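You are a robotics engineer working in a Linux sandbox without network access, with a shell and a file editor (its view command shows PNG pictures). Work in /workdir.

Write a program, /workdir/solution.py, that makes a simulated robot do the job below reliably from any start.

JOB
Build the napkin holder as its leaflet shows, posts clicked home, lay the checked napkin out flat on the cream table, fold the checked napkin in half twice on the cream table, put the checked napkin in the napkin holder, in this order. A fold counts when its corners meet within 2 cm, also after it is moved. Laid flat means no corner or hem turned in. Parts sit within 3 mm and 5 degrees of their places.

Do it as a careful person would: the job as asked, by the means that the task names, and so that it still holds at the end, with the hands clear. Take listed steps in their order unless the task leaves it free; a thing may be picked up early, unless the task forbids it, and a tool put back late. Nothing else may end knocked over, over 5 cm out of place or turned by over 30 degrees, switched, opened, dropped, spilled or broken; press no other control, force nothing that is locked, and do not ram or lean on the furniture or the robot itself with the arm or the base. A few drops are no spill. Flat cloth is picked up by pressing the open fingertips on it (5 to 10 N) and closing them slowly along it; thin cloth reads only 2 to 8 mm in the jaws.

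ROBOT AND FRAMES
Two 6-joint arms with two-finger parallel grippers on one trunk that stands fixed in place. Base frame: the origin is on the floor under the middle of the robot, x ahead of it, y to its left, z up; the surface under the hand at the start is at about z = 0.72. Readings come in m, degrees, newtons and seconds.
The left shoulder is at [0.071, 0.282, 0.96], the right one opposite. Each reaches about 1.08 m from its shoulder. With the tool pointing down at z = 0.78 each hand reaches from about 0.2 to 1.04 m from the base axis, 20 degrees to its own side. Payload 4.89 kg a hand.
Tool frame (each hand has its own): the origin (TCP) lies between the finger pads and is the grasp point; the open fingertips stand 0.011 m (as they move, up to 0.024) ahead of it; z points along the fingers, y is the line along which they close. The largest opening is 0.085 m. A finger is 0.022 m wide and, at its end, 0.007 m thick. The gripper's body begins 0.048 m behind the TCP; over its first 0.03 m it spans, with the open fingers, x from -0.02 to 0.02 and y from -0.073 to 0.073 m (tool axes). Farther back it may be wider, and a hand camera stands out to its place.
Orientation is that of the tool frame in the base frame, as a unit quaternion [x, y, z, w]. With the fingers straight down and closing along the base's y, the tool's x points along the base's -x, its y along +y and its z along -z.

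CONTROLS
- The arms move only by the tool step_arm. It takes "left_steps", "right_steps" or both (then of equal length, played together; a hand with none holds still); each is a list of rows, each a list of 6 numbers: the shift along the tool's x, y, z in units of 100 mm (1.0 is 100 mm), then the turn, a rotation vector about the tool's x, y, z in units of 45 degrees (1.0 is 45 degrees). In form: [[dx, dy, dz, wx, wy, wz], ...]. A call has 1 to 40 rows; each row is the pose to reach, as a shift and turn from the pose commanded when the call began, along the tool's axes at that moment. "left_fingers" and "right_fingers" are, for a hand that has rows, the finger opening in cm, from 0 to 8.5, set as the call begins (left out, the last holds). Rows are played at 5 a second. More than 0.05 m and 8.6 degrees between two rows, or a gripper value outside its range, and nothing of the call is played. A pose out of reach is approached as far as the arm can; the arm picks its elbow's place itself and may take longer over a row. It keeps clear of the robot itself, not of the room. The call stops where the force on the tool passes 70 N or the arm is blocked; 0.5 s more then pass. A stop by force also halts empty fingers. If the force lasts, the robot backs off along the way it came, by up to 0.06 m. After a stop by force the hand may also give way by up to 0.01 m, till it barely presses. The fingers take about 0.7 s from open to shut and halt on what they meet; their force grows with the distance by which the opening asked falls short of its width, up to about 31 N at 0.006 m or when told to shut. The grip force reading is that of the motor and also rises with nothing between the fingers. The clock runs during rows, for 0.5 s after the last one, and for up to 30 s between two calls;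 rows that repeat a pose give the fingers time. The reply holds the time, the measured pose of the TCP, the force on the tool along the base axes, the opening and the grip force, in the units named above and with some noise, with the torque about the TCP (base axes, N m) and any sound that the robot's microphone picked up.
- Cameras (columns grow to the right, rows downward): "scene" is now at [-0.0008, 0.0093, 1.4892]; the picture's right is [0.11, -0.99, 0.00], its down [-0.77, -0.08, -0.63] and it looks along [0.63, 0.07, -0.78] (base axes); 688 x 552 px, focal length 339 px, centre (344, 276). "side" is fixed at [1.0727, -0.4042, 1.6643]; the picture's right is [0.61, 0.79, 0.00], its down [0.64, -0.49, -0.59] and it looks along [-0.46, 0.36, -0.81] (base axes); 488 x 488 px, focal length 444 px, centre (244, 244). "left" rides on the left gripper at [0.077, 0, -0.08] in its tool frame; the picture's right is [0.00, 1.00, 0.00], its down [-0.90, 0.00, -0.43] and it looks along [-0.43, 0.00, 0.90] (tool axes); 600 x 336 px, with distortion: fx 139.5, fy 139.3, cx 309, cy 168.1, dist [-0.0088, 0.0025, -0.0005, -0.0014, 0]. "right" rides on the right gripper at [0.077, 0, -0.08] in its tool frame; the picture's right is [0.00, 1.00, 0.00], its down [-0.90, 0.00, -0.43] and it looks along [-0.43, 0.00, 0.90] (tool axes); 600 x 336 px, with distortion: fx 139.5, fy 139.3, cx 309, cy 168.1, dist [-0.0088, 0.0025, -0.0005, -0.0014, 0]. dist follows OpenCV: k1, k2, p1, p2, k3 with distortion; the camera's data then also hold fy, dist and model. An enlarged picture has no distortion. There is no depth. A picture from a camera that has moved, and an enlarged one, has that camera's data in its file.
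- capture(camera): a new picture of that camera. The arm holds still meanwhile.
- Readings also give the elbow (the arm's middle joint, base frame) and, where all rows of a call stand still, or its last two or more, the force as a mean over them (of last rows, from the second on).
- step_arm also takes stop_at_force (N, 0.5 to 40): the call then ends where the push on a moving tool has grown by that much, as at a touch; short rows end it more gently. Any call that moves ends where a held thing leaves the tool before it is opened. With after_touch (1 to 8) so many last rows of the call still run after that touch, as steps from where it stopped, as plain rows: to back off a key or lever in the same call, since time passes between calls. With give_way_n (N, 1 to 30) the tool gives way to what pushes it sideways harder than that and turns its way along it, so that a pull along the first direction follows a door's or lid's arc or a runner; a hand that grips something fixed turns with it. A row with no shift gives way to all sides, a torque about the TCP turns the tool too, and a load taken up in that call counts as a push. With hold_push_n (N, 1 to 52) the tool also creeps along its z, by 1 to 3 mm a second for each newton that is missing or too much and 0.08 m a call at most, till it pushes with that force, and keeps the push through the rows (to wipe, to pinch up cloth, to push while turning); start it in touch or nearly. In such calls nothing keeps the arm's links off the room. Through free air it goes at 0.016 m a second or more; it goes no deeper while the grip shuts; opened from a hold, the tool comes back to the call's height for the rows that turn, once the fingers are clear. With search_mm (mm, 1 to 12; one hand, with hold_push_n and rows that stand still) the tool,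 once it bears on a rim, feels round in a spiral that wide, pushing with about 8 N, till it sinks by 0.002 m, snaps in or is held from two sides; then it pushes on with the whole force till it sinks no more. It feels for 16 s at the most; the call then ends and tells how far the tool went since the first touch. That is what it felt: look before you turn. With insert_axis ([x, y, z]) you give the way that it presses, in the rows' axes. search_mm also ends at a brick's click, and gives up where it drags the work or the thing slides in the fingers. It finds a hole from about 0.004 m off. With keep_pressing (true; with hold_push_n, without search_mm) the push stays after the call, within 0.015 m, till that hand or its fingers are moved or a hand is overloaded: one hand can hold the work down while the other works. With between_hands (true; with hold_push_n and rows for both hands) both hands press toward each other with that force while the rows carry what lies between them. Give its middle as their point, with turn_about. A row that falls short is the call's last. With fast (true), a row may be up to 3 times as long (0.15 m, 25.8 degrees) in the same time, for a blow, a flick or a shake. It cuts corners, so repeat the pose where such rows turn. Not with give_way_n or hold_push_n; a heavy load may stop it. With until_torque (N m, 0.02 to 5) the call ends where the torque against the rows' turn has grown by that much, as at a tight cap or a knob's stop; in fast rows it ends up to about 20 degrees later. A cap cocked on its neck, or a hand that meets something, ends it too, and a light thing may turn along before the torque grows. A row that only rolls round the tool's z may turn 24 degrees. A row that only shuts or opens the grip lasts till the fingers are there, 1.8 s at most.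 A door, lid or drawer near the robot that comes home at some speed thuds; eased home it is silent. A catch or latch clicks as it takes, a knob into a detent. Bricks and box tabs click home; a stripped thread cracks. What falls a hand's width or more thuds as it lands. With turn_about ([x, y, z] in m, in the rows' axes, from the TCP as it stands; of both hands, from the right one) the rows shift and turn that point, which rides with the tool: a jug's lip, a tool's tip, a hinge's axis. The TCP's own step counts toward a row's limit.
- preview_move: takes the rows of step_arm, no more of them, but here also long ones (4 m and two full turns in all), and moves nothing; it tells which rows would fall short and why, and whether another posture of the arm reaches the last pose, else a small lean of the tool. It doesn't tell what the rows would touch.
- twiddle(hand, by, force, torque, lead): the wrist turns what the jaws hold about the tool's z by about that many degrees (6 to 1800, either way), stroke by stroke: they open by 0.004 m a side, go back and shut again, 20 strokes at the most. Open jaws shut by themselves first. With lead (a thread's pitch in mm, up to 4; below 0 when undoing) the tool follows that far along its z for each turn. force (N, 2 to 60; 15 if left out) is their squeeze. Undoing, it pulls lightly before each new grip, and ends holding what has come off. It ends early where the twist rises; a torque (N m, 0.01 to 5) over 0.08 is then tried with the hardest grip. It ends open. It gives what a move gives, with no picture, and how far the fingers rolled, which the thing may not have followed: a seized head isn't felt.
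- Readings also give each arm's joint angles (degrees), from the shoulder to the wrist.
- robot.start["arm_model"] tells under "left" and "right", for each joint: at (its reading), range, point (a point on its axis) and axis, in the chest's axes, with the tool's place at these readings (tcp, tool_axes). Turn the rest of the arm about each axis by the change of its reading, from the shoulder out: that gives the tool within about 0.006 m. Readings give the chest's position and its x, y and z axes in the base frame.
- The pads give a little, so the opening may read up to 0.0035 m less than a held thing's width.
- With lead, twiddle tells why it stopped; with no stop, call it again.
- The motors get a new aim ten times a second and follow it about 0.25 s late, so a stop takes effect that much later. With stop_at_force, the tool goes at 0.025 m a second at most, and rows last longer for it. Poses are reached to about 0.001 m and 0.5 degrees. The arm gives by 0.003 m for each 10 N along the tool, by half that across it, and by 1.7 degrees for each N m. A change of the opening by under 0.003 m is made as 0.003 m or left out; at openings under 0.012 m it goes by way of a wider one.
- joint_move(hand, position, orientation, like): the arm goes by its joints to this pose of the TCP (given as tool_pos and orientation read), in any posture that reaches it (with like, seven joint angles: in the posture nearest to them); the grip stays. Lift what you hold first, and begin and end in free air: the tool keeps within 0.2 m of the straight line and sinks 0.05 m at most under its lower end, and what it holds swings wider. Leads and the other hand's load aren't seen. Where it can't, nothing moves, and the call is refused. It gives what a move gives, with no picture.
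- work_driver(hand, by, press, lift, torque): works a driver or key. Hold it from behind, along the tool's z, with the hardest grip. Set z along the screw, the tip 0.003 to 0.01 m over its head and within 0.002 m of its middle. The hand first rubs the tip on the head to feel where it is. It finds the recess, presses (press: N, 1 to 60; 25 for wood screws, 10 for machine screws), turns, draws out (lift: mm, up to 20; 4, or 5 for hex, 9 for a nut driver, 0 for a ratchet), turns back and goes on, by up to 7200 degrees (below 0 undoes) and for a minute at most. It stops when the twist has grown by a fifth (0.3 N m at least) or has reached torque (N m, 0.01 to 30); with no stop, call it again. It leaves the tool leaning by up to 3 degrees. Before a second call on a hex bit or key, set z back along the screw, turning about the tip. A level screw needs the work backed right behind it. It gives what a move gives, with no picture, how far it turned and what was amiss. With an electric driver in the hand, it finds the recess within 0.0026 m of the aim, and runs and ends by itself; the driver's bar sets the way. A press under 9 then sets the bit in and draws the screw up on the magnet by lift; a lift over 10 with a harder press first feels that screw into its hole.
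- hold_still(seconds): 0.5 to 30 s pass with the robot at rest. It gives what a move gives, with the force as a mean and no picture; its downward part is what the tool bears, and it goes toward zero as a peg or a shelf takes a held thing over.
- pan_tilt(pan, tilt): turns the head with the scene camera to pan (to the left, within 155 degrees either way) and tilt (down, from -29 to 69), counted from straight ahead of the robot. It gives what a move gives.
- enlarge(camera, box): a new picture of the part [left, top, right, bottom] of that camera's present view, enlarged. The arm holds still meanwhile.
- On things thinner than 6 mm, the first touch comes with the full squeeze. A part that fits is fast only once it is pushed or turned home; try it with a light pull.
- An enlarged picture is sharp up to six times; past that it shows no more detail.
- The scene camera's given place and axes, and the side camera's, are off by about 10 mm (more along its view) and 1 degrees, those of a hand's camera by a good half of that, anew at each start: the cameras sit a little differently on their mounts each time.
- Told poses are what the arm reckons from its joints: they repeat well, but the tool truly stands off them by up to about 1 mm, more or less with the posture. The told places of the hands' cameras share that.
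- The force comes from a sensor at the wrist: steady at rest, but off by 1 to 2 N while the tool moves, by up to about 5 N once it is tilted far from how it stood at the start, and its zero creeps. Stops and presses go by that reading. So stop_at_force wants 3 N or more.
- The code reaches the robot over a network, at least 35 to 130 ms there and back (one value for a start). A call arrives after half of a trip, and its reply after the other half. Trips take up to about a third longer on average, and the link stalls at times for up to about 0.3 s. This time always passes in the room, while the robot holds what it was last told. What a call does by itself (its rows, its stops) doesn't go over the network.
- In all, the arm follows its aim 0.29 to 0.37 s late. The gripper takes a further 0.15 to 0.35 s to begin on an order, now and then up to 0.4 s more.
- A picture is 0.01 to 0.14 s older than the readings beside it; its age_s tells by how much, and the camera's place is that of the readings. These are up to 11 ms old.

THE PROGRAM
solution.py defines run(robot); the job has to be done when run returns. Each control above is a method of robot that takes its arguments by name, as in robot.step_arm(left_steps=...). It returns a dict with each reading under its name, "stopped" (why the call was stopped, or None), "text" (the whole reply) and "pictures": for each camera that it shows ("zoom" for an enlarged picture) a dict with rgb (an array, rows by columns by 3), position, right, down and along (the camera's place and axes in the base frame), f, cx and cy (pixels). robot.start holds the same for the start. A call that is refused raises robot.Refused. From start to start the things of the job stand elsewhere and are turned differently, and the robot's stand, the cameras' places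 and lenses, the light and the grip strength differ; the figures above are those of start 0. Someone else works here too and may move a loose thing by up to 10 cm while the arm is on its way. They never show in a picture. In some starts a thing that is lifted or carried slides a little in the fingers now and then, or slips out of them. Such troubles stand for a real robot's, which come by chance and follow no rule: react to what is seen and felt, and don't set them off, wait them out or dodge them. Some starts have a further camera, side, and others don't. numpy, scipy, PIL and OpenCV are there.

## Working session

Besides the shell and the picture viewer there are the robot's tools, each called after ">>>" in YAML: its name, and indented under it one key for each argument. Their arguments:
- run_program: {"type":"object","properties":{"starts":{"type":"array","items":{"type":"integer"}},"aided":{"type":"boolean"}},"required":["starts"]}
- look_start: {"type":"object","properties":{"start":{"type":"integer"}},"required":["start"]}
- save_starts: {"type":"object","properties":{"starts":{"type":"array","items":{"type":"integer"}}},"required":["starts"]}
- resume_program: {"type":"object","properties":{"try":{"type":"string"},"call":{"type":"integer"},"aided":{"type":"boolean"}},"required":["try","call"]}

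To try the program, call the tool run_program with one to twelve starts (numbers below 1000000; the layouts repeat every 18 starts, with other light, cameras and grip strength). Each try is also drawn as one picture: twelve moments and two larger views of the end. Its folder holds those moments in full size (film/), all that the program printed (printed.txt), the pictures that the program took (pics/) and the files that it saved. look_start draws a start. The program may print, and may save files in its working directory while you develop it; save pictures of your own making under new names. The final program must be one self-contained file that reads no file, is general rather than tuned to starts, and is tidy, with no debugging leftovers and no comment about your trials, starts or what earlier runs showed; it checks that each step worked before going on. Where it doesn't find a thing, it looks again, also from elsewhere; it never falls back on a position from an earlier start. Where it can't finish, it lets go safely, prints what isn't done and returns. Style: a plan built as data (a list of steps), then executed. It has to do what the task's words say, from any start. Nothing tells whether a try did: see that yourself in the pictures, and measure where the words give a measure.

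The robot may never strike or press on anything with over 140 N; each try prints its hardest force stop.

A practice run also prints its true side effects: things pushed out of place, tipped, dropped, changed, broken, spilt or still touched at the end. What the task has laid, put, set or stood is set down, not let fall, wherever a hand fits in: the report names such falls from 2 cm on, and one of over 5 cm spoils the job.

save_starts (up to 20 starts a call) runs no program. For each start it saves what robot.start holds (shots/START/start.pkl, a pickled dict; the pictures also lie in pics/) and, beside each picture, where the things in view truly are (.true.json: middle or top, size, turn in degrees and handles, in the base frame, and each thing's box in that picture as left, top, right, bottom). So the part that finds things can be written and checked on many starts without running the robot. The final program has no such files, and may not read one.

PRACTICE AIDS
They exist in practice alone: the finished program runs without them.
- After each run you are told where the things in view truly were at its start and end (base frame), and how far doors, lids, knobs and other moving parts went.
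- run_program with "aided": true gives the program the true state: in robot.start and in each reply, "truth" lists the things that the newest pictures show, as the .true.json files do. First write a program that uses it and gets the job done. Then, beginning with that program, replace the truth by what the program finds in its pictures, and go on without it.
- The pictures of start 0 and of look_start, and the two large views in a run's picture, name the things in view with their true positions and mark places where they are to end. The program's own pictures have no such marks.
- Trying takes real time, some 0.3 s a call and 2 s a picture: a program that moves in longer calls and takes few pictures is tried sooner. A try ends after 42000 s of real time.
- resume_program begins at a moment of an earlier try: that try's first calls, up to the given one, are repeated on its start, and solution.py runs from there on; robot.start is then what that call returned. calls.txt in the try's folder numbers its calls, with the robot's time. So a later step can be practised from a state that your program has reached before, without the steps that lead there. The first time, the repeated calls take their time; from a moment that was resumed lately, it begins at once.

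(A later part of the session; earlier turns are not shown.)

```bash
cd /workdir; cat src/hands.py src/room.py
```

```text
# ---------------------------------------------------------------- hands on cloth

PUSH = 6


def look_down(bench, middle, distance, half=None):
    """A picture from as straight above the place as either hand's camera can get."""
    options, blocks = [], bench.blocks()
    for hand, yaw, lean in itertools.product(HANDS, (0, 90, -90, 170, -170), range(0, 60, 10)):
        root = bench.rig.arms[hand].root
        axes = turn(direction(heading(middle - root) - 90), lean) @ facing(yaw)
        tool = bench.eyes[hand].aim(middle, distance, axes, 0.07)
        if bench.room(hand, tool, 0.085, blocks) > 0.02:
            options.append((lean + abs(yaw) / 40 + 3 * norm(middle - root), hand, tool))
    if not options:
        raise Trouble("no camera gets over that place")
    _, hand, tool = min(options, key=lambda option: option[0])
    bench.take_over(hand)
    bench.travel(hand, tool, fingers=0.085)
    return bench.eyes[hand].look(None if half is None else area(middle, half, 0))


def on_holder(bench, points, margin):
    return np.abs(apply(np.linalg.inv(bench.holder), points)[..., :2]).max(-1) < SLAB.half[0] + margin


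def see_napkin(bench):
    """The napkin's outline on the table; where it is not all in view, the camera follows it or searches."""
    places = [bench.spot + LEFT * y for y in (0, 0.3, -0.3, -0.6)]
    middle, distance = bench.napkin if bench.napkin is not None else places[1], 0.46

    def allowed(points):
        hidden = (points[..., 0] > bench.back + 0.01) & (points[..., 1] < bench.back_end - 0.03)
        return (inside(bench.table, points) > -0.02) & ~on_holder(bench, points, 0.005) & ~hidden

    for _ in range(6):
        view = look_down(bench, middle, distance, 0.55 * distance)
        napkin, whole = trace(view, middle, allowed)
        dbg_cloth(bench, view, napkin, whole)
        if whole and norm(napkin.middle - middle) < 0.12:
            bench.napkin = at_height(napkin.middle, TABLE)
            return napkin
        if napkin is None and not places:
            break
        middle = places.pop(0) if napkin is None else at_height(napkin.middle, TABLE)
        distance = min(distance + 0.04, 0.56)
    raise Trouble("the napkin does not show on the table")


def leaning(way, degrees):
    """The turn that swings the fingertips back against that way."""
    return turn(direction(heading(way) + 90), degrees)


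def fingertips(bench, hand):
    return apply(bench.rig.tool(hand), UP * tip_reach(bench.rig.opening(hand)))


def reaching(bench, hand, point, axes, opening=0.0, most=60):
    """Like touching, with the tool swung out of these axes as little as the arm needs, by `most` degrees at most."""
    arm, tools = bench.rig.arms[hand], []
    pivot = direction(heading(point - arm.root) - 90)
    for swing in (swing for swing in (0, 10, -10, 20, -20, 30, 40, 50, 60) if swing <= most):
        tools.append(touching(point, turn(pivot, swing) @ axes, opening))
        if arm.margin(tools[-1]) > 10:
            return tools[-1]
    return max(tools, key=arm.margin)


def contacts(bench, hand, point, across, opening):
    """The poses, cheapest first with their cost, that put both fingertips on the table about the point, to close
    along `across`."""
    found, arm, blocks = [], bench.rig.arms[hand], bench.blocks()[1:]
    for side, tilt in itertools.product((90, -90), (0, 8, -8, 15, -15, 28, -28, 40, -40)):
        axes = facing(heading(across) + side, tilt)
        tool = touching(at_height(point - axes[:, 0] * 0.011 * np.sign(tilt), TABLE), axes, opening)
        if all(bench.room(hand, shifted(tool, shift), 0.06, blocks) > 0 for shift in (across * 0.03, -across * 0.03, UP * 0.1)):
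            found.append((abs(tilt) / 20 + (arm.yaw(tool) / 250) ** 2 + max(0, 12 - arm.margin(tool)) / 8, tool))
    return sorted(found, key=lambda contact: contact[0])


def passes(bench, start, stops, blocks):
    """Can the hands go on from the start through the stops, each a pose by hand, without winding a wrist round?"""
    arms, legs = bench.rig.arms, []
    for stop in stops:
        for hand, tool in stop.items():
            if arms[hand].margin(tool) < 6 or abs(arms[hand].yaw(tool) - arms[hand].yaw(start[hand])) > 100:
                return False
            if bench.room(hand, tool, 0.02, blocks[1:] if apply(tool, UP * TIP)[2] < TABLE + 0.02 else blocks) < 0.001:
                return False
            legs.append((hand, start[hand], tool))
        if len(stop) == 2 and apart(bench, stop) < 0.004:
            return False
        start = stop
    return all(bench.room(hand, arms[hand].line(begin, end)[0](0.5), 0.02, blocks[1:]) > 0 for hand, begin, end in legs)


def both_contacts(bench, options, drags, count=4):
    """The cheapest pairs of the two hands' contacts, as (cost, tools), in which they stay apart while they shut."""
    found = {}
    for left, right in sorted(itertools.product(*(contact[:14] for contact in options)), key=lambda pair: pair[0][0] + pair[1][0]):
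        tools = dict(zip(HANDS, (left[1], right[1])))
        sides = tuple(tool[:3, 1] @ contact[0][1][:3, 1] > 0 for tool, contact in zip(tools.values(), options))
        if sides not in found and all(apart(bench, {hand: shifted(tools[hand], drag * share) for hand, drag in zip(HANDS, drags)}) > 0.012
                                      for share in (1, 0)):
            found[sides] = left[0] + right[0], tools
    return list(found.values())[:count]


def held_line(tools):
    """The middle, on the table, between the shut fingertips, and the way from there to those of the first hand."""
    tips = [at_height(apply(tool, UP * TIP), TABLE) for tool in tools.values()]
    return (tips[0] + tips[-1]) / 2, (tips[0] - tips[-1]) / 2


def swung(bench, tools, place, spin, way, lean, spread=0.0):
    """The hands moved as one to that place: turned about the vertical by `spin`, leaned, and each by `spread` farther
    from the other."""
    half = held_line(tools)[1]
    half = turn(UP, spin) @ (half + unit(half) * spread)
    return {hand: reaching(bench, hand, place + half * SIDES[hand], leaning(way, lean) @ turn(UP, spin) @ tool[:3, :3], most=20)
            for hand, tool in tools.items()}


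def hover(bench, tools, opening):
    """Bring one hand or both to 0.1 m over these poses; two hands come in together, each from its own side."""
    rig, blocks = bench.rig, bench.blocks()
    above = {hand: shifted(tool, UP * 0.1) for hand, tool in tools.items()}
    if len(tools) == 1:
        bench.take_over(*tools)
        return bench.travel(*next(iter(above.items())), fingers=opening)
    for hand in sorted(HANDS, key=lambda hand: abs(rig.place(hand)[1])):
        aside = (shifted(above[hand], (LEFT * SIDES[hand] + UP / 3) * y) for y in (0.12, 0.08, 0.04))
        bench.travel(hand, next((tool for tool in aside if bench.room(hand, tool, opening, blocks) > 0.005), above[hand]), fingers=opening)
    glide(bench, [above], 0.15)


def check_unmoved(bench, hand, napkin):
    """Make sure, from close by, that the napkin still lies as it was seen."""
    view, rim = bench.eyes[hand].look(napkin.rim), napkin.rim[::5]
    rim = rim[np.linalg.norm(rim - fingertips(bench, hand), axis=1) < 0.22]
    inward = np.array([unit(napkin.middle - point) for point in rim])
    within, beyond = blueness(view, rim + inward * 0.018), blueness(view, rim - inward * 0.022)
    wrong = np.sum(within < 0.1) + np.sum(beyond > 0.35)
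    note('unmoved', wrong, np.isfinite(within).sum())
    if wrong > 0.25 * np.isfinite(within).sum() + 2:
        raise Trouble("the napkin is no longer where it was")


def press_on(bench, tools, push):
    """Lower the fingertips from above these poses till they press on the cloth."""
    rig = bench.rig
    rig.follow({hand: [shifted(tool, UP * 0.025)] for hand, tool in tools.items()}, speed=0.12)
    rig.follow({hand: [shifted(tool, UP * 0.002)] for hand, tool in tools.items()}, speed=0.025, stop_at_force=6)
    rig.stay(list(tools), 4, hold_push_n=push)


def holding(bench, hand):
    return 0.0007 < bench.rig.opening(hand) < 0.018


def pinch(bench, tools, drags, push=PUSH):
    """Pinch the cloth up; while it shuts, each hand moves by its drag."""
    rig = bench.rig
    press_on(bench, tools, push)
    longest = max(norm(drag) for drag in drags.values())
    rig.follow({hand: [shifted(rig.tool(hand), drags[hand])] for hand in tools}, speed=max(longest / 4, 0.001),
               rest=1 if longest else 4, fingers=0.008, hold_push_n=push)
    # The fingers shut tight only once they no longer bear hard on the table.
    rig.follow({hand: [shifted(rig.tool(hand), UP * 0.00065 * max(rig.force(hand)[2] - 1.5, push - 2))] for hand in tools}, rest=4, fingers=0)
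    note('pinch', [(rig.opening(hand), rig.state[hand + '_gripper_force']) for hand in tools])
    if not all(holding(bench, hand) for hand in tools):
        raise Trouble("the fingers did not catch the cloth")


def release(bench, opening, stops):
    """Open the fingers and draw them off the cloth through the stops."""
    bench.rig.stay(list(stops[0]), 4, fingers=opening)
    bench.rig.follow({hand: [stop[hand] for stop in stops] for hand in stops[0]}, speed=0.1)


def glide(bench, stops, speed, **options):
    """Move through the stops, each a tool pose by hand, and make sure that the hands arrive."""
    reply = bench.rig.follow({hand: [stop[hand] for stop in stops] for hand in stops[0]}, speed=speed, **options)
    if reply["stopped"] or any(norm(bench.rig.place(hand) - tool[:3, 3]) > 0.01 for hand, tool in stops[-1].items()):
        raise Trouble(f"the hands did not get there: {reply['stopped']}")


def carry(bench, stops, speed):
    """Move the cloth through the stops."""
    glide(bench, stops, speed)
    if not all(holding(bench, hand) for hand in stops[0]):
        raise Trouble("the cloth has slipped from the fingers")


def present(bench, hands):
    return {hand: bench.rig.tool(hand) for hand in hands}


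def draw_taut(bench, most):
    """Move the hands apart, each by `most` at most, till the cloth pulls; tells how far each is to stay out."""
    before = held_line(present(bench, HANDS))[1]
    bench.rig.follow({hand: [shifted(bench.rig.tool(hand), unit(before) * side * most)] for hand, side in SIDES.items()},
                     speed=0.025, stop_at_force=3)
    after = held_line(present(bench, HANDS))[1]
    note('span', round(2 * norm(before), 3), round(2 * norm(after), 3))
    return max(0.0, norm(after) - norm(before) - 0.003)


def part_hands(bench):
    """Where the arms lie close together, draw each hand back to its own side."""
    rig = bench.rig
    if apart(bench, present(bench, HANDS)) < 0.08:
        rig.follow({hand: [shifted(rig.tool(hand), unit(at_height(rig.arms[hand].root - rig.place(hand), 0)) * 0.06 + LEFT * side * 0.08)]
                    for hand, side in SIDES.items()}, speed=0.15)


def free_hands(bench):
    """Lay whatever cloth the hands still hold on the free spot, let go and draw the hands back."""
    rig = bench.rig
    hands = [hand for hand in HANDS if holding(bench, hand)]
    if hands and max(fingertips(bench, hand)[2] for hand in hands) < TABLE + 0.07:
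        rig.stay(hands, 4, fingers=0.025)
        hands = []
    if hands:
        tools = present(bench, hands)
        middle, half = held_line(tools)
        height = max(fingertips(bench, hand)[2] for hand in hands) - TABLE + 0.05
        for place in (middle + UP * height, bench.spot + UP * height, bench.spot + UP * 0.03):
            rig.follow({hand: [reaching(bench, hand, place + half * SIDES[hand], facing(rig.arms[hand].yaw(tool)))]
                        for hand, tool in tools.items()}, speed=0.15)
        release(bench, 0.06, [{hand: shifted(rig.tool(hand), UP * 0.12) for hand in hands}])
        bench.napkin, bench.trail = bench.spot, None
    for hand in HANDS:
        if rig.place(hand)[2] < TABLE + 0.15:
            rig.nudge(hand, UP * 0.04 - rig.tool(hand)[:3, 2] * 0.04, speed=0.1)
    part_hands(bench)
    for hand in HANDS:
        bench.park(hand)


# ---------------------------------------------------------------- a place for the napkin

def bare_cells(view, plan):
    """Where the view shows smooth table or the napkin."""
    maps = colour_maps(view)
    grain = np.hypot(*np.gradient(cv2.GaussianBlur(view.logs[..., 1], (0, 0), 0.8)))
    napkin = ndimage.binary_opening(plan.draw(view, maps["napkin"]) > 0.5, iterations=2)
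    smooth = plan.draw(view, maps["table"] * ramp(grain, 0.05, 0.025)) > 0.5
    return ndimage.binary_opening(smooth | ndimage.binary_dilation(napkin, iterations=10), np.ones((13, 13)))


def survey(bench):
    """Find how far the things behind the holder reach; tells how far the holder can slide to the right."""
    holder = bench.holder[:3, 3]
    plan = Plan(holder, 0.9, 0.005)
    places = plan.grid()
    free = on_holder(bench, places, 0.035)
    for y in (-0.35, 0, 0.4):
        view = look_down(bench, at_height(holder + LEFT * y, TABLE), 0.5)
        free |= bare_cells(view, plan)
        dbg(view, 'map')
    taken = ~ndimage.binary_closing(free, iterations=3) & (inside(bench.table, places) > 0.04)
    taken = places[ndimage.binary_opening(taken, np.ones((5, 5)))] - holder
    behind = taken[(taken[:, 0] > 0.12) & (taken[:, 0] < 0.26) & (np.abs(taken[:, 1]) < 0.45)] + holder
    if len(behind):
        bench.back, bench.back_end = max(bench.back, behind[:, 0].min()), behind[:, 1].max() + 0.02
    beside = taken[(np.abs(taken[:, 0]) < 0.1) & (taken[:, 1] < 0)]
    return min(0.45, -beside[:, 1].max(initial=-1) - SLAB.half[0] - 0.02)


def leeway(points, blocks):
    """How far the points on the table stay from the blocks."""
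    return room_around(np.c_[points[:, :2], np.full(len(points), TABLE + 0.01), np.zeros(len(points))], blocks)


def clearance(bench, points, blocks):
    """How far the points on the table stay from its edge and from the blocks."""
    return min(inside(bench.table, points).min(), leeway(points, blocks))


def rim_of(middle, along, length, width):
    """Points round a rectangle whose length lies along that way."""
    spots = np.array([(a, b) for a in (-0.5, 0, 0.5) for b in (-0.5, 0, 0.5)])
    return middle + spots @ (along * length, np.cross(UP, along) * width)


def strain(bench, spot):
    """How awkward it is for the arms to work on a napkin that is spread out about the spot."""
    total = 0.0
    for hand, side in SIDES.items():
        near, far = (norm(at_height(spot + vec(x, side * SIDE / 2, 0) - bench.rig.arms[hand].root, 0))
                     for x in (-SIDE / 2, SIDE / 2))
        total += (max(0, far - 0.8) / 0.1) ** 2 + (max(0, 0.45 - near) / 0.07) ** 2
    return total + (max(0, 0.57 - spot[0]) / 0.06) ** 2 + (max(0, abs(spot[1]) - 0.05) / 0.12) ** 2


def make_room(bench):
    """Choose a free spot for the napkin that both hands reach, and slide the holder to the right of it."""
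    bench.heap = None
    check_holder(bench)
    run, holder, blocks = survey(bench), bench.holder[:3, 3], bench.fixtures()[1:]

    def cost(spot):
        shift = max(0, holder[1] - spot[1] + 0.43)
        spare = clearance(bench, rim_of(spot, AHEAD, SIDE, SIDE + 0.08), blocks)
        if spare < 0.01 or shift > run + 0.07:
            return np.inf
        return strain(bench, spot) + shift + 20 * max(0, shift - run) + 40 * max(0, 0.035 - spare)

    bench.spot = min(Plan(holder, 0.6, 0.015).grid().reshape(-1, 3), key=cost)
    if cost(bench.spot) == np.inf:
        raise Trouble("there is no room on the table for the napkin")
    shift = min(run, holder[1] - bench.spot[1] + 0.43)
    note('room', bench.spot, 'run', run, 'shift', shift, 'back', bench.back, bench.back_end, 'holder', holder)
    if shift > 0.025:
        pull_holder(bench, RIGHT_SLAT, -LEFT * shift - AHEAD * min(0.03, shift / 4))
```

```bash
cd /workdir; cat src/flat.py
```

```text
# ---------------------------------------------------------------- laying the napkin out flat

BITE, IRON, ONE_LAYER = 0.05, 0.07, 0.0022
FINE, LIGHT, FLIP = (0.02, 0.04), 3, True
Hold = collections.namedtuple("Hold", "point across drag")
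Drape = collections.namedtuple("Drape", "drop span length width")
CONE, TRIANGLE, SQUARE = Drape(0.42, 0, 0.45, 0.18), Drape(0.235, 0.42, 0.25, 0.46), Drape(0.3, 0.29, SIDE, SIDE)
Grasp = collections.namedtuple("Grasp", "cost shape holds front bite apex", defaults=(BITE, None))
Round = collections.namedtuple("Round", "cost grasp tools spin way turned centre run")


def beak_hold(tip, inset=0.028):
    """A pinch that folds the tip along its middle."""
    if inset is None and tip.angle > 82:
        return Hold(at_height(tip.place - tip.out * 0.034, TABLE), -tip.out, -tip.out * 0.02)
    return Hold(at_height(tip.place - tip.out * (inset or 0.028), TABLE), np.cross(UP, tip.out), np.zeros(3))


def hem_grasps(bench, cost, tips, front, apex=None):
    """The napkin hangs open from the two ends of a hem, the better the nearer to them it is held."""
    inset, bite = (0.028, BITE) if bench.missed else FINE
    for order in (tips, tips[::-1]):
        if unit(order[0].place - order[1].place)[1] > -0.25:
            hand = next((hand for hand, tip in zip(HANDS, order) if tip is apex), None)
            yield Grasp(cost, SQUARE, {hand: beak_hold(tip, inset) for hand, tip in zip(HANDS, order)}, front, bite, hand)


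def square_grasps(bench, napkin):
    """What is turned in should hang at the bottom."""
    corners = napkin.corners
    tips = [napkin.tip(unit(corner - corners.mean(0))) for corner in corners]
    gaps = [norm(tip.place - corner) + max(0, abs(tip.angle - 100) - 12) / 1200 for tip, corner in zip(tips, corners)]
    for k in range(4):
        if max(gaps[k], gaps[k - 1]) < 0.085:
            yield from hem_grasps(bench, 16 * (gaps[k] + gaps[k - 1]), (tips[k], tips[k - 1]), unit(corners[k] - corners[k - 3]))


def triangle_grasps(bench, napkin, ends):
    """Where the napkin lies folded from corner to corner, its short sides are hems."""
    up = unit(np.cross(UP, ends[0].place - ends[1].place))
    up *= np.sign(up @ (napkin.middle - ends[0].place))
    apex = napkin.tip(up)
    for end, other in (ends, ends[::-1]):
        side = apex.place - end.place
        if side @ up > 0.165 and apex.angle < 135 and 0.24 < norm(side) < 0.35:
            front = unit(np.cross(UP, side))
            yield from hem_grasps(bench, 0.7 + 6 * abs(SIDE - norm(side)) + max(0, end.angle - 65) / 60, (apex, end),
                                  front * np.sign(front @ (end.place - other.place)), apex)


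def grasps_on(bench, napkin, stale):
    """The ways to take the napkin, best first. Hung from a tip it becomes a cone with a corner at each end, and hung
    from these a triangle. When the last rounds have gained nothing, it all begins anew."""
    found = list(square_grasps(bench, napkin)) if napkin.share > 0.56 else []
    ways = [direction(angle) for angle in range(0, 360, 10)]
    longest = max(ways, key=lambda way: np.ptp(napkin.rim @ way))
    ends = [napkin.tip(way) for way in (longest, -longest)]
    chord = ends[0].place - ends[1].place
    if norm(chord) > 0.36:
        holds = dict(zip(HANDS, map(beak_hold, sorted(ends, key=lambda end: -end.place[1]))))
        sides = list(triangle_grasps(bench, napkin, ends)) if 0.38 < napkin.share < 0.65 else []
        cost = 1.9 + 8 * max(0, 0.42 - norm(chord)) + 0.8 * bool(sides)
        found += sides + [Grasp(cost, TRIANGLE, holds, unit(np.cross(UP, chord)) * sense) for sense in (1, -1)]
    knot = napkin.plan.places(np.argwhere(napkin.stripes).mean(0)) if napkin.stripes.any() else napkin.middle
    for tip in {tuple(tip.place.round(2)): tip for tip in map(napkin.tip, ways)}.values():
        free = norm(tip.place - knot) if bench.trail is None else (tip.place - napkin.middle) @ bench.trail
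        cost = 3.9 - 4 * min(free, 0.25) + max(0, tip.angle - 85) / 60 - 4 * stale
        found += [Grasp(cost, CONE, {hand: beak_hold(tip)}, tip.out) for hand in HANDS]
    found = [grasp._replace(cost=grasp.cost + sum(0.4 * (norm(hold.point - place) < 0.02) for hold in grasp.holds.values() for place in bench.missed))
             for grasp in found if all(inside(bench.table, hold.point + np.outer((-0.03, 0.03), hold.across)).min() > 0.008
                                       for hold in grasp.holds.values())]
    return sorted(found, key=lambda grasp: grasp.cost)


def ironing(tool, middle):
    """How a hand moves while it opens, so that the finger nearer to the napkin's middle stays where it is."""
    across = unit(at_height(tool[:3, 1], 0))
    return across * np.clip(2 * across @ unit(apply(tool, UP * TIP) - middle), -1, 1) * (IRON / 2 + 0.002)


def withdrawn(tool):
    return shifted(tool, UP * 0.03 - tool[:3, 2] * 0.07)


def course(bench, plan, tools, spread=0.0):
    """The stops that hang the napkin up and those that draw it onto the table."""
    shape, start, hang = plan.grasp.shape, held_line(tools)[0], plan.centre - plan.way * plan.run
    top, length = max(0.33, shape.drop + 0.075), plan.run + shape.length / 2 - 0.025
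    lifting = (swung(bench, tools, start + along * (hang - start) + UP * z * top, plan.spin * spun, AHEAD, 0, -0.006)
               for along, z, spun in ((0.02, 0.18, 0), (0.1, 0.5, 0.1), (0.35, 0.85, 0.4), (0.7, 1, 0.75), (1, 1, 1)))
    laying = (swung(bench, tools, hang + plan.way * along * length + UP * z * shape.drop, plan.spin, AHEAD, 0, spread)
              for along, z in ((0, 1.13), (0.24, 0.93), (0.52, 0.62), (0.76, 0.35), (0.94, 0.12), (1, 0.02)))
    return lifting, laying


def feasible(bench, plan, start, stops, blocks):
    """Can the hands pass the stops and then open on the table?"""
    stops, kept = itertools.tee(stops)
    if not passes(bench, start, stops, blocks):
        return False
    ends = {hand: shifted(tool, ironing(tool, plan.centre) * (not plan.turned)) for hand, tool in list(kept)[-1].items()}
    return all(bench.room(hand, place, IRON, blocks[1:]) > 0 for hand, tool in ends.items() for place in (tool, withdrawn(tool)))


def landings(bench, shape):
    """Where and which way that shape could be drawn onto the table, as (cost, way, centre, run)."""
    blocks = bench.blocks()[1:]
    for angle, x, y, drag in itertools.product(range(0, 360, 30), (0, -0.04, 0.04), (0, 0.07, 0.14), (0.09, 0.05, 0.01)):
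        way, centre, run = direction(angle), bench.spot + vec(x, y, 0), shape.length / 2 + drag
        foot = rim_of(centre - way * run, way, 0, shape.width)
        rim = rim_of(centre, way, shape.length, shape.width)
        if (clearance(bench, rim, blocks) > 0.005 and leeway(foot, blocks) > 0.015
                and (shape is not CONE or inside(bench.table, foot).min() > 0)):
            askew = abs(wrap(angle, 90)) / 300 if shape is SQUARE else abs(wrap(angle - 90 * (shape is CONE), 180)) / 100
            yield 1.2 * norm(centre - bench.spot) + 3 * (0.09 - drag) + askew + 5 * max(0, 0.07 - leeway(rim, blocks)), way, centre, run


def rounds_for(bench, grasp, places, turn_over):
    """All the rounds that begin with that grasp, feasible or not."""
    options = [contacts(bench, hand, hold.point, hold.across, grasp.bite) for hand, hold in grasp.holds.items()]
    if len(options) == 1:
        starts = [(cost, {hand: tool}) for hand in grasp.holds for cost, tool in options[0][:4]]
    else:
        starts = both_contacts(bench, options, [hold.drag for hold in grasp.holds.values()])
    sides = [(0, False)] + [(-0.6 if turn_over else 0.8, True)] * (grasp.shape is SQUARE)
    for (cost, tools), (more, turned), (effort, way, centre, run) in itertools.product(starts, sides, places):
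        spin = wrap(heading(way) - heading(grasp.front) + 180 * turned)
        if abs(spin) < (115 if len(tools) == 2 else 180):
            yield Round(grasp.cost + 0.1 * cost + more + effort + abs(spin) / 700, grasp, tools, spin, way, turned, centre, run)


def best_round(bench, napkin, stale, turn_over):
    """The cheapest round that the arms can do."""
    blocks, best = bench.blocks(), None
    places = {shape: list(landings(bench, shape)) for shape in (CONE, TRIANGLE, SQUARE)}
    for grasp in grasps_on(bench, napkin, stale):
        limit = np.inf if best is None else best.cost
        if grasp.cost - 0.6 * turn_over > limit:
            break
        for plan in sorted((plan for plan in rounds_for(bench, grasp, places[grasp.shape], turn_over) if plan.cost < limit),
                           key=lambda plan: plan.cost):
            tools = {hand: shifted(tool, grasp.holds[hand].drag) for hand, tool in plan.tools.items()}
            if feasible(bench, plan, tools, itertools.chain(*course(bench, plan, tools, 0.01)), blocks):
                best = plan
                break
    if best is None:
        raise Trouble("no hand reaches the napkin")
    return best


def iron_out(bench, hands, middle):
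    """Open the pinches on the table, so that the fingers smooth the gathered cloth away from its middle."""
    rig = bench.rig
    rig.stay(hands, 5, hold_push_n=PUSH)
    shifts = {hand: ironing(tool, middle) for hand, tool in present(bench, hands).items()}
    rig.follow({hand: [shifted(rig.tool(hand), shift)] for hand, shift in shifts.items()},
               speed=max(0.005, max(map(norm, shifts.values())) / 2), rest=2, fingers=IRON, hold_push_n=PUSH)
    rig.follow({hand: [shifted(tool, UP * 0.015), withdrawn(tool)] for hand, tool in present(bench, hands).items()}, speed=0.12)


def take_up(bench, napkin, plan):
    """Pinch the napkin; of a triangle's two apexes only one may get between the fingers."""
    grasp, tools = plan.grasp, plan.tools
    drags = {hand: hold.drag for hand, hold in grasp.holds.items()}
    hover(bench, tools, grasp.bite)
    try:
        pinch(bench, tools, drags, LIGHT if grasp.apex else PUSH)
        for push in (2.5, 2):
            if grasp.apex and bench.rig.opening(grasp.apex) > ONE_LAYER:
                iron_out(bench, [grasp.apex], napkin.middle)
                bench.rig.stay(grasp.apex, 3, fingers=grasp.bite)
                pinch(bench, {grasp.apex: tools[grasp.apex]}, {grasp.apex: drags[grasp.apex]}, push)
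    except Trouble:
        bench.missed += [hold.point for hand, hold in grasp.holds.items() if not holding(bench, hand)]
        iron_out(bench, list(tools), napkin.middle)
        raise
    bench.missed = []
    return present(bench, tools)


def spread_out(bench, napkin, plan):
    """One round: pinch the napkin up, let it hang, taut if from two hands, and draw it onto the table."""
    hands, shape = list(plan.tools), plan.grasp.shape
    dbg_plan('round', plan.tools)
    note('plan', {CONE: 'cone', TRIANGLE: 'tri', SQUARE: 'sq'}[shape], round(plan.cost, 2), round(plan.grasp.cost, 2), 'flip' * plan.turned, 'apex' * bool(plan.grasp.apex), plan.grasp.apex, 'bite', plan.grasp.bite, 'spin', round(plan.spin), 'way', round(heading(plan.way)), 'run', round(plan.run - shape.length / 2, 2), plan.centre[:2])
    tools = take_up(bench, napkin, plan)
    carry(bench, list(course(bench, plan, tools)[0]), 0.2)
    spread = 0.0
    if len(hands) == 2:
        slack = max(0.01, shape.span / 2 - norm(held_line(tools)[1]))
        most = next((most for most in (slack, slack / 2) if feasible(
            bench, plan, present(bench, hands), course(bench, plan, tools, most)[1], bench.blocks())), 0.01)
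        spread = draw_taut(bench, most + 0.008) - 0.008
        dbg_hang(bench)
    bench.napkin, bench.trail = plan.centre, -plan.way
    carry(bench, list(course(bench, plan, tools, spread)[1]), 0.16)
    dbg_hands(bench, 'laid', hands if shape is SQUARE else [])
    if plan.turned:
        release(bench, 0.05, [{hand: withdrawn(bench.rig.tool(hand)) for hand in hands}])
    else:
        iron_out(bench, hands, plan.centre)
    part_hands(bench)


def sweep(bench, gap, point, out):
    """Smooth the cloth out to the point: one fingertip holds it down while the other strokes outward."""
    rig, narrow, wide = bench.rig, 0.014, 0.084
    start = point - out * (np.clip(2 * gap + 0.012, 0.068, 0.13) - narrow / 2)
    options = [(cost + 2 * (rig.place(hand)[2] > TABLE + 0.2), hand, tool) for hand in HANDS
               for cost, tool in contacts(bench, hand, start + out * 0.02, out, narrow)[:1]]
    if options and inside(bench.table, start) > 0.025:
        _, hand, tool = min(options, key=lambda option: option[0])
        tool = shifted(tool, -out * 0.02)
        dbg_plan('sweep', {hand: tool})
        bench.take_over(hand)
        bench.travel(hand, shifted(tool, UP * 0.06), fingers=narrow)
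        press_on(bench, {hand: tool}, PUSH)
        rig.nudge(hand, out * (wide - narrow) / 2, speed=0.015, fingers=wide, hold_push_n=PUSH)
        rig.nudge(hand, UP * 0.06, speed=0.12)


def smooth(bench, napkin):
    """Sweep all the corners out, then whatever is still turned in, for as long as that helps."""
    least, before = -1, np.inf
    while napkin.share > 0.8:
        gaps = napkin.gaps()
        missing, chosen = sum(max(0, gap[0]) for gap in gaps), [gap for gap in gaps[:4] if gap[0] > least]
        worst = max((gap for gap in gaps[4:] if all(norm(gap[1] - other[1]) > 0.1 for other in chosen)), key=lambda gap: gap[0])
        chosen += [worst] if worst[0] > 0.01 else []
        if not chosen or missing > 0.75 * before:
            break
        for gap in sorted(chosen, key=lambda gap: gap[1][1] < napkin.middle[1]):
            sweep(bench, *gap)
        napkin, least, before = see_napkin(bench), 0.007, missing
    return napkin


def lay_flat(bench):
    """Spread and smooth the napkin, round by round, till its whole square shows within reach."""
    bench.folds, bench.missed, shares = 0, [], []
    napkin = see_napkin(bench)
    for _ in range(24):
        dbg_cap()
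        if dbg_flat(napkin, 0) and inside(bench.table, napkin.rim).min() > 0 and first_fold(bench, napkin) is not None:
            bench.seen = napkin
            return
        stale = len(shares) > 4 and max(shares[-4:]) < min(0.75, shares[-5] + 0.05)
        try:
            spread_out(bench, napkin, best_round(bench, napkin, stale, FLIP and napkin.share > 0.8 and not napkin.flat))
            napkin = smooth(bench, see_napkin(bench))
        except Trouble as trouble:
            note('TROUBLE', trouble)
            free_hands(bench)
            napkin = see_napkin(bench)
        shares = [napkin.share] if stale else shares + [napkin.share]
    raise Trouble("the napkin does not come flat")
```

```bash
cd /workdir; cat src/fold.py src/main.py src/dev.py; cat mkdev.sh mk.py
```

```text
# ---------------------------------------------------------------- folding the napkin

FOLD_BITE, FIRM, HALF = 0.06, 14, 0.156
LANDING = ((-0.158, 0.19, 0), (-0.148, 0.15, 0), (-0.053, 0.112, 0), (0.032, 0.028, 0.57), (0.062, 0.008, 1))
LEAVING = ((0.092, 0.028, 0.85), (0.095, 0.12, 0.3))
Fold = collections.namedtuple("Fold", "cost tools spin way centre lean")


def line_pinches(bench, ends, acrosses):
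    """The ways for both hands to pinch at the two ends of a line, as (cost, tools)."""
    found = []
    for order in ((0, 1), (1, 0)):
        if unit(ends[order[0]] - ends[order[1]])[1] > -0.3:
            options = [contacts(bench, hand, ends[k], acrosses[k], FOLD_BITE) for hand, k in zip(HANDS, order)]
            found += both_contacts(bench, options, [np.zeros(3)] * 2)
    return found


def swinging(bench, tools, place, spin, height, spread=0.0):
    """The stops that carry the hanging napkin to that place and turn it on the way."""
    start = held_line(tools)[0]
    for share in np.linspace(0, 1, 2 + int(abs(spin) / 25))[:-1]:
        yield swung(bench, tools, start + share * (at_height(place, TABLE) - start) + UP * height, share * spin, AHEAD, 0, spread)


def fold_course(bench, plan, tools, spread=0.0):
    """The stops that hang the halves up, those that draw them onto the table, the front one underneath, and those
    that take the open fingers off them."""
    def along(path):
        return (swung(bench, tools, plan.centre + plan.way * s + UP * z, plan.spin, plan.way, plan.lean * leaned, spread)
                for s, z, leaned in path)

    return swinging(bench, tools, plan.centre + plan.way * LANDING[0][0], plan.spin, 0.18, spread), along(LANDING), along(LEAVING)


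def best_fold(bench, starts, width, sequel):
    """The cheapest fold that the arms can do, or None. `starts` holds (cost, tools, front); `sequel` tells the cost of
    the next step for a napkin that was drawn that way onto that place."""
    blocks, plans, known, best = bench.blocks(), [], {}, None
    for angle, x, y in itertools.product(range(0, 360, 30), (0, -0.04, -0.08, 0.05), (0, -0.05, 0.06, 0.12)):
        way, centre = direction(angle), bench.spot + vec(x, y, 0)
        if clearance(bench, rim_of(centre - way * 0.035, way, HALF + 0.08, width), blocks[1:]) > 0.01:
            for (cost, tools, front), lean in itertools.product(starts, (35, 20)):
                spin = wrap(angle - heading(front))
                if abs(spin) < 115:
                    cost += 2 * norm(centre - bench.spot) + abs(spin) / 200 + abs(wrap(angle, 90)) / 200 + (35 - lean) / 20
                    plans.append(Fold(cost, tools, spin, way, centre, lean))
    for plan in sorted(plans, key=lambda plan: plan.cost):
        if best is not None and plan.cost > best.cost - 0.1:
            break
        key = id(plan.centre)
        if plan.cost + known.get(key, 0) < (best.cost if best else np.inf) and passes(
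                bench, plan.tools, itertools.chain(*fold_course(bench, plan, plan.tools)), blocks):
            if key not in known:
                known[key] = sequel(plan.centre, plan.way)
            if plan.cost + known[key] < (best.cost if best else np.inf):
                best = plan._replace(cost=plan.cost + known[key])
    return best


def first_fold(bench, napkin):
    """The plan for the first fold. A corner that curls up could get tucked in if its half landed underneath."""
    starts, curls = [], [max(0, gap - 0.002) for gap, _, _ in napkin.gaps()[:4]]
    for k in range(2):
        a, b, c, d = np.roll(napkin.corners, -k, 0)
        ends = np.array([a + b, d + c]) / 2
        inward = unit(ends[1] - ends[0]) * 0.03
        front = np.cross(UP, inward) * np.sign(np.cross(UP, inward) @ (b - a))
        risks = max(curls[k + 1], curls[k + 2]), max(curls[k], curls[k - 1])
        for cost, tools in line_pinches(bench, at_table(ends + (inward, -inward)), (unit(b - a), unit(c - d))):
            starts += [(0.5 * cost + 60 * risk, tools, front * sense) for risk, sense in zip(risks, (1, -1))]

    def sequel(centre, way):
        pinches = line_pinches(bench, centre + np.outer((1, -1), way) * (HALF / 2 - 0.015), [np.cross(UP, way)] * 2)
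        return min((cost for cost, _ in pinches), default=np.inf) * 0.7

    return best_fold(bench, starts, SIDE, sequel)


def at_table(points):
    return np.array([at_height(point, TABLE) for point in points])


def strip_ends(napkin):
    """The middles of the halved napkin's two ends and those of its two long edges."""
    middle, long, short = napkin.box()
    ends = np.array([np.mean([napkin.edge(middle + short * k, long * sense) for k in (-0.3, 0.3)], axis=0) for sense in (1, -1)])
    return at_table(ends), at_table([napkin.edge(ends.mean(0), short * sense) for sense in (1, -1)])


def second_fold(bench, napkin):
    ends, edges = strip_ends(napkin)
    inward, across = unit(edges[1] - edges[0]) * 0.012, unit(ends[0] - ends[1])
    starts = [(0.7 * cost, tools, np.cross(UP, inward) * sense)
              for cost, tools in line_pinches(bench, edges + (inward, -inward), (across, across)) for sense in (1, -1)]

    def sequel(centre, way):
        plan = best_stowing(bench, centre + way * HALF / 2, way)
        return np.inf if plan is None else plan.cost

    return best_fold(bench, starts, SIDE / 2, sequel)


def fold(bench, napkin, plan, push, stretch):
    """Pinch up the middle line, so that the halves hang together, and draw them onto the table."""
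    if plan is None:
        bench.folds = -1
        raise Trouble("the napkin does not lie within reach for the fold")
    dbg_plan('fold', plan.tools)
    note('plan', round(plan.cost, 2), 'spin', round(plan.spin), 'way', round(heading(plan.way)), 'lean', plan.lean, plan.centre[:2])
    hover(bench, plan.tools, FOLD_BITE)
    check_unmoved(bench, "left", napkin)
    bench.folds = -1
    pinch(bench, plan.tools, {hand: np.zeros(3) for hand in HANDS}, push)
    dbg_hands(bench, 'shut', HANDS)
    tools = present(bench, HANDS)
    carry(bench, [next(fold_course(bench, plan, tools)[0])], 0.12)
    lifting, landing, leaving = map(list, fold_course(bench, plan, tools, draw_taut(bench, stretch) if stretch else 0.0))
    dbg_hands(bench, 'hang', HANDS[:1])
    bench.napkin, bench.trail = plan.centre, -plan.way
    carry(bench, lifting[1:] + landing, 0.1)
    dbg_hands(bench, 'down', HANDS[:1])
    release(bench, 0.022, leaving)
    return see_napkin(bench)


def fold_once(bench):
    napkin, bench.seen = bench.seen or see_napkin(bench), None
    napkin = fold(bench, napkin, first_fold(bench, napkin) if napkin.flat else None, PUSH, 0.01)
    if not napkin.measures(SIDE, HALF):
        raise Trouble("the halves do not meet")
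    bench.folds, bench.seen = 1, napkin


def fold_again(bench):
    napkin, bench.seen = bench.seen or see_napkin(bench), None
    napkin = fold(bench, napkin, second_fold(bench, napkin) if napkin.measures(SIDE, HALF) else None, FIRM, 0)
    if not napkin.measures(HALF, HALF):
        raise Trouble("the quarters do not meet")
    bench.folds, bench.seen = 2, napkin


# ---------------------------------------------------------------- putting it away

EDGE_BITE = 0.05
OVER_WALL = ((-0.165, 0.215, 0), (-0.165, 0.165, 0), (-0.1, 0.15, 10), (-0.04, 0.11, 20), (0.01, 0.06, 20), (0.04, 0.032, 15),
             (0.055, 0.022, 10))
Stowing = collections.namedtuple("Stowing", "cost tools drag spin way")


def stow_course(bench, plan, tools):
    """The stops that hang the folded napkin up and draw it over the holder's side, which bends its end back."""
    middle, start = at_height(bench.holder[:3, 3], TABLE), held_line(tools)[0]
    yield swung(bench, tools, start + plan.drag + UP * 0.07, 0, AHEAD, 0)
    yield from swinging(bench, tools, middle + plan.way * OVER_WALL[0][0], plan.spin, OVER_WALL[0][1])
    for along, z, lean in OVER_WALL:
        yield swung(bench, tools, middle + plan.way * along + UP * z, plan.spin, plan.way, lean)


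def best_stowing(bench, edge, front):
    """The cheapest way to take the napkin at that place of its last fold, which faces `front`, into the holder."""
    plans, drag, blocks = [], -front * EDGE_BITE / 2, bench.blocks()
    for hand, k in itertools.product(HANDS, range(4)):
        way = direction(heading(bench.holder[:3, 0]) + 90 * k)
        # Other things may lie close behind the holder and to its right.
        spin, crowded = wrap(heading(way) - heading(front)), max(0, way[1], -way[0])
        for cost, tool in contacts(bench, hand, edge - front * (0.035 - EDGE_BITE / 2), front, EDGE_BITE)[:4]:
            # The outer finger has to reach down to the table while the inner one stands on the cloth.
            tool = touching(apply(tool, UP * tip_reach(EDGE_BITE)), leaning(front, 3) @ tool[:3, :3], EDGE_BITE)
            plans.append(Stowing(cost + abs(spin) / 400 + crowded, {hand: tool}, drag, spin, way))
    return next((plan for plan in sorted(plans, key=lambda plan: plan.cost)
                 if passes(bench, plan.tools, stow_course(bench, plan, plan.tools), blocks)), None)


def see_into_holder(bench):
    """The outline of the napkin in the holder, or None."""
    view = look_down(bench, bench.holder[:3, 3], 0.36, 0.17)
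    napkin, _ = trace(view, bench.holder[:3, 3], lambda points: on_holder(bench, points, 0.08), PLATE_TOP + 0.004)
    dbg_cloth(bench, view, napkin, True)
    return napkin


def put_away(bench):
    """Take the napkin by its last fold, where all its layers buckle up together, and lay it in the holder."""
    napkin, bench.seen = bench.seen or see_napkin(bench), None
    check_holder(bench)
    middle, *sides = napkin.box()
    front = max(sides, key=lambda side: abs(side @ bench.trail))
    front = -unit(front) * np.sign(front @ bench.trail)
    plan = best_stowing(bench, at_height(napkin.edge(middle, front), TABLE), front) if napkin.measures(HALF, HALF) else None
    if plan is None:
        bench.folds = -1
        raise Trouble("the napkin no longer lies folded within reach")
    hands = list(plan.tools)
    dbg_plan('stow', plan.tools)
    note('plan', round(plan.cost, 2), 'spin', round(plan.spin), 'way', round(heading(plan.way)))
    hover(bench, plan.tools, EDGE_BITE)
    check_unmoved(bench, hands[0], napkin)
    bench.folds = -1
    pinch(bench, plan.tools, {hands[0]: plan.drag}, FIRM)
    dbg_hands(bench, 'shut', hands)
    stops = list(stow_course(bench, plan, present(bench, hands)))
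    carry(bench, stops[:-len(OVER_WALL) + 1], 0.12)
    dbg_hands(bench, 'hang', hands)
    carry(bench, stops[-len(OVER_WALL) + 1:], 0.08)
    dbg_hands(bench, 'in', hands)
    release(bench, 0.035, [{hands[0]: shifted(bench.rig.tool(hands[0]), plan.way * 0.005 + UP * z)} for z in (0.04, 0.12)])
    bench.napkin = at_height(bench.holder[:3, 3], TABLE)
    napkin = see_into_holder(bench)
    if napkin is None or not on_holder(bench, napkin.rim, -0.015).all():
        raise Trouble("the napkin does not lie in the holder")
    bench.folds = 2


# ---------------------------------------------------------------- the plan

Step = collections.namedtuple("Step", "name action arguments recovery attempts")


def recover_part(bench):
    sort_out_parts(bench)


def recover_napkin(bench):
    """Put the cloth down; tells the step to go back to if its folds are lost."""
    bench.seen = None
    free_hands(bench)
    return LAY_FLAT if bench.folds < 0 else None


def clear_hands(bench):
    for hand in HANDS:
        bench.park(hand)


LAY_FLAT = Step("lay the napkin out flat", lay_flat, (), recover_napkin, 2)
PLAN = [
    Step("find the base and its parts", get_bearings, (), None, 3),
    Step("click the far left post home", fit_part, (("post", 0),), recover_part, 5),
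    Step("click the far right post home", fit_part, (("post", 3),), recover_part, 5),
    Step("click the near left post home", fit_part, (("post", 1),), recover_part, 5),
    Step("click the near right post home", fit_part, (("post", 2),), recover_part, 5),
    Step("slide the left slat in", fit_part, (LEFT_SLAT,), recover_part, 5),
    Step("slide the right slat in", fit_part, (RIGHT_SLAT,), recover_part, 5),
    Step("slide the near slat in", fit_part, (NEAR_SLAT,), recover_part, 5),
    Step("slide the far slat in", fit_part, (FAR_SLAT,), recover_part, 5),
    Step("make room for the napkin", make_room, (), None, 3),
    LAY_FLAT,
    Step("fold the napkin in half", fold_once, (), recover_napkin, 5),
    Step("fold the napkin in half again", fold_again, (), recover_napkin, 5),
    Step("put the napkin in the holder", put_away, (), recover_napkin, 4),
    Step("take the hands away", clear_hands, (), None, 2),
]


def run(robot):
    bench, failures, index, recovery = Bench(robot), collections.Counter(), 0, None
    while index < len(PLAN):
        step = PLAN[index]
        try:
            earlier, recovery = recovery and recovery(bench), None
            if earlier:
                index = PLAN.index(earlier)
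                continue
            note('STEP', step.name, round(time.time() - T0))
            step.action(bench, *step.arguments)
            index += 1
        except TimeUp:
            return print('TIME UP in', step.name)
        except (Trouble, robot.Refused) as trouble:
            print(f"{step.name}: {trouble}")
            note('TROUBLE', trouble)
            failures[index] += 1
            recovery = step.recovery
            if failures[index] >= step.attempts:
                print("Not done:", "; ".join(step.name for step in PLAN[index:]))
                return
    print("Done.", round(time.time() - T0))
import os, time, pickle
np.set_printoptions(precision=4, suppress=True, linewidth=150)
START = int(os.getcwd().split('start')[-1].split('_')[0]) if 'start' in os.getcwd() else -1
T0 = time.time()
_call = Rig.call
def _logged(self, name, **k):
    r = _call(self, name, **k)
    self.n = getattr(self, 'n', 0) + 1
    extra = [l for l in r['text'].split('\n') if not l.startswith(('t:', 'left_', 'right_', 'chest', 'head', 'left j', 'right j')) and 'times; it has' not in l]
    with open('log.txt', 'a') as f:
        f.write(f"#{self.n} t={self.state['t']} real={time.time()-T0:.0f} {name} " + str({a: (len(b) if a.endswith('_steps') else b) for a, b in k.items()}) + ''.join(
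            f" | {h[0]} {self.state[h+'_tool_pos']} F{self.state[h+'_ft_force']} o={self.state[h+'_opening']} g={self.state[h+'_gripper_force']}" for h in HANDS if h + '_steps' in k) + ' ' + ' / '.join(extra) + '\n')
    return r
Rig.call = _logged
def note(*a):
    with open('log.txt', 'a') as f:
        print('   >>', *a, file=f)
def truth(rig, name):
    return [t for t in rig.state.get('truth', []) if t['name'] == name]
def snap(rig, cam, p, rad, tag):
    "dev picture about world point p"
    if cam in HANDS:
        c = dict(f=139.5, cx=309, cy=168); d = apply(np.linalg.inv(rig.tool(cam)), p) - vec(.077, 0, -.08)
        v = vec(d[1], d @ vec(-.903, 0, -.43), d @ vec(-.43, 0, .903)); W, H = 600, 336
    else:
        if not hasattr(rig, 'sc') or rig.sc[0] != rig.state['head pan, tilt']:
            rig.sc = rig.state['head pan, tilt'], rig.call('capture', camera='scene')['pictures']['scene']
        c = rig.sc[1]; d = p - c['position']; v = vec(d @ c['right'], d @ c['down'], d @ c['along']); H, W = c['rgb'].shape[:2]
    u = c['cx'] + c['f'] * v[0] / v[2]; w = c['cy'] + c['f'] * v[1] / v[2]; r = c['f'] * rad / v[2]
    rx = min(r * W / H, W / 2); r = min(r, H / 2); u = np.clip(u, rx, W - rx); w = np.clip(w, r, H - r)
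    pic = rig.call('enlarge', camera=cam, box=[int(u - rx), int(w - r), int(u + rx), int(w + r)])['pictures']['zoom']
    cv2.imwrite(f's{rig.n:03d}_{tag}.png', pic['rgb'][:, :, ::-1])
    return pic
def dbg(view, tag, *things):
    global DBG
    DBG = globals().get('DBG', 0) + 1
    k = 2 if tag == 'stock' else 1
    im = cv2.resize(view.rgb, None, fx=k, fy=k, interpolation=cv2.INTER_CUBIC)
    for shape, frame in things:
        for p in visible_edges(view, shape, frame, [t for t in things if t[0] is not shape])[1]:
            cv2.circle(im, (int((p[0] * k + (k - 1) / 2) * 8), int((p[1] * k + (k - 1) / 2) * 8)), 5, (0, 255, 0), -1, cv2.LINE_AA, 3)
    cv2.imwrite(f'd{DBG:03d}_{tag}.jpg', im[:, :, ::-1])
    pickle.dump((dict(rgb=view.rgb, told=view.told, frame=view.frame, f=view.f, centre=view.centre, white=view.white, fingers=[(s.boxes, f) for s, f in view.fingers]), [(s.boxes, f) for s, f in things]), open(f'd{DBG:03d}_{tag}.pkl', 'wb'))
    note('pic', DBG, tag)
LAST = {}
def _px(napkin, p):
    c = napkin.plan.cells(p); return int((napkin.plan.count - c[1]) * 2), int((napkin.plan.count - c[0]) * 2)
def dbg_cloth(bench, view, napkin, whole):
    global DBG
    DBG = globals().get('DBG', 0) + 1
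    t = truth(bench.rig, 'checked napkin'); t = t[0] if t else None
    pickle.dump((dict(rgb=view.rgb, told=view.told, frame=view.frame, f=view.f, centre=view.centre, white=view.white, fingers=[(s.boxes, f) for s, f in view.fingers]), []), open(f'd{DBG:03d}_cloth.pkl', 'wb'))
    pickle.dump(dict(truth=t, table=bench.table, holder=bench.holder, spot=bench.spot, trail=bench.trail, back=(bench.back, bench.back_end), middle=None if napkin is None else napkin.middle, call=bench.rig.n, fitted=list(bench.fitted), eyes={h: (e.mount, e.trim, e.white, e.lens.f, e.lens.centre) for h, e in bench.eyes.items()}, more={k: v for k, v in vars(bench).items() if k not in ('rig', 'eyes', 'fitted', 'loose', 'load')}), open(f'd{DBG:03d}_state.pk', 'wb'))
    if napkin is None:
        cv2.imwrite(f'c{DBG:03d}.jpg', view.rgb[:, :, ::-1]); return note('pic', DBG, 'no napkin')
    im = np.nan_to_num(napkin.plan.draw(view, view.rgb.astype(np.float32)))[::-1, ::-1, ::-1].astype(np.uint8)
    im = cv2.resize(im, None, fx=2, fy=2, interpolation=cv2.INTER_CUBIC)
    for p in napkin.rim[::3]: cv2.circle(im, _px(napkin, p), 1, (0, 255, 255), -1)
    sq = napkin.share > 0.6
    if sq: cv2.polylines(im, [np.array([_px(napkin, p) for p in napkin.corners])], True, (0, 160, 0), 1)
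    for k, p in enumerate(t['own_corners'] if t else []): cv2.circle(im, _px(napkin, np.array(p)), 5, (0, 0, 255), 2); cv2.putText(im, str(k), _px(napkin, np.array(p) + (0.01, 0, 0)), 0, 0.6, (0, 0, 255), 2)
    _, a, b = napkin.box()
    text = f"#{bench.rig.n} a={napkin.share:.3f} box={norm(a):.3f}x{norm(b):.3f}" + (f" gap={max(g[0] for g in napkin.gaps()):.3f}" if sq else '') + (f" open={t['lies_open']} top={t['top_z']}" if t else '')
    u, v = _px(napkin, napkin.middle); u, v = np.clip(u, 270, 630), np.clip(v, 270, 630)
    LAST.update(im=im, napkin=napkin, name=f'c{DBG:03d}.jpg', crop=(slice(v - 270, v + 270), slice(u - 270, u + 270)))
    cv2.putText(im, text, (u - 268, v + 262), 0, 0.48, (0, 0, 0), 3); cv2.putText(im, text, (u - 268, v + 262), 0, 0.48, (255, 255, 255), 1)
    cv2.imwrite(LAST['name'], im[LAST['crop']])
    c = np.array(t['own_corners']) if t else None
    note('cloth', DBG, text, '' if whole else 'CUT', '' if t is None else f"d={[round(1000 * norm(c[i] - c[j])) for i, j in ((0, 1), (1, 2), (2, 3), (3, 0), (0, 2), (1, 3))]} z={(1000 * (c[:, 2] - TABLE)).round().astype(int).tolist()}")
def dbg_plan(tag, tools):
    for hand, T in tools.items():
        p = apply(T, UP * 0.02); y = T[:3, 1] * (0.008 if tag == 'sweep' else 0.028)
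        if LAST:
            cv2.line(LAST['im'], _px(LAST['napkin'], p - y), _px(LAST['napkin'], p + y), (255, 0, 255) if hand == 'left' else (0, 255, 0), 3)
            cv2.imwrite(LAST['name'], LAST['im'][LAST['crop']])
    note(tag, [(h[0], T[:2, 3].round(3).tolist(), round(swing_and_yaw(T[:3, :3])[1]), round(np.degrees(np.arccos(min(1, -T[2, 2]))))) for h, T in tools.items()])
def dbg_map(free):
    cv2.imwrite('map.png', cv2.resize(free[::-1, ::-1].astype(np.uint8) * 255, None, fx=2, fy=2, interpolation=cv2.INTER_NEAREST))
def dbg_hands(bench, tag, hands, box=(195, 90, 425, 280)):
    if not DETAIL: return
    for h in hands:
        pic = bench.rig.call('enlarge', camera=h, box=list(box))['pictures']['zoom']
        cv2.imwrite(f's{bench.rig.n:03d}{h[0]}_{tag}.jpg', pic['rgb'][:, 60:-60, ::-1])
        t = truth(bench.rig, 'checked napkin')
        if t:
            c = np.array(t[0]['own_corners']); k = apply(np.linalg.inv(bench.rig.tool(h)), c) * 1000
            note(tag, 'o', bench.rig.opening(h), ((c - (0, 0, TABLE)) * 1000).round().astype(int).tolist(), 'd', [round(1000 * norm(c[i] - c[j])) for i, j in ((0, 1), (1, 2), (2, 3), (3, 0), (0, 2), (1, 3))], 'tool', k[np.linalg.norm(k, axis=1) < 50].round().astype(int).tolist())
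DETAIL = True
CAP = 5400
def dbg_cap():
    if time.time() - T0 > CAP: raise TimeUp()
class TimeUp(Exception): pass

def _lenient(self, length, width):
    _, long, short = self.box()
    return -0.04 < norm(long) - length < 0.05 and -0.04 < norm(short) - width < 0.05
Outline.measures = _lenient
CAP = 3200

def dbg_flat(napkin, tries):
    return napkin.flat
def dbg_hang(bench):
    if not DETAIL: return
    rig = bench.rig; p = (rig.place('left') + rig.place('right')) / 2 - UP * 0.17
    if 'side' in rig.robot.start['pictures']:
        c = rig.robot.start['pictures']['side']; d = p - c['position']; v = vec(d @ c['right'], d @ c['down'], d @ c['along'])
        r = c['f'] * 0.3 / v[2]; u, w = (np.clip(c[k] + c['f'] * v[i] / v[2], r, 488 - r) for i, k in enumerate(('cx', 'cy')))
        pic = rig.call('enlarge', camera='side', box=[int(u - r), int(w - r), int(u + r), int(w + r)])['pictures']['zoom']
        cv2.imwrite(f's{rig.n:03d}s_hang.jpg', pic['rgb'][:, :, ::-1])
    try: snap(rig, 'scene', p, 0.25, 'hang')
    except Exception as e: note('snap', e)
FINE = [(0.028, 0.05), (0.02, 0.04), (None, 0.04)][START % 3]
FLIP, LIGHT = START // 3 % 2 == 0, (3, 4.5)[START // 6 % 2]
note('VARIANT', FINE, FLIP, LIGHT)
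./mk.py core eye fit find outline bench build hands room flat fold dev main
#!/usr/bin/env python3
import sys
open('/workdir/solution.py','w').write('\n'.join(open('/workdir/src/'+n+'.py').read() for n in sys.argv[1:]))
compile(open('/workdir/solution.py').read(),'solution.py','exec')
```

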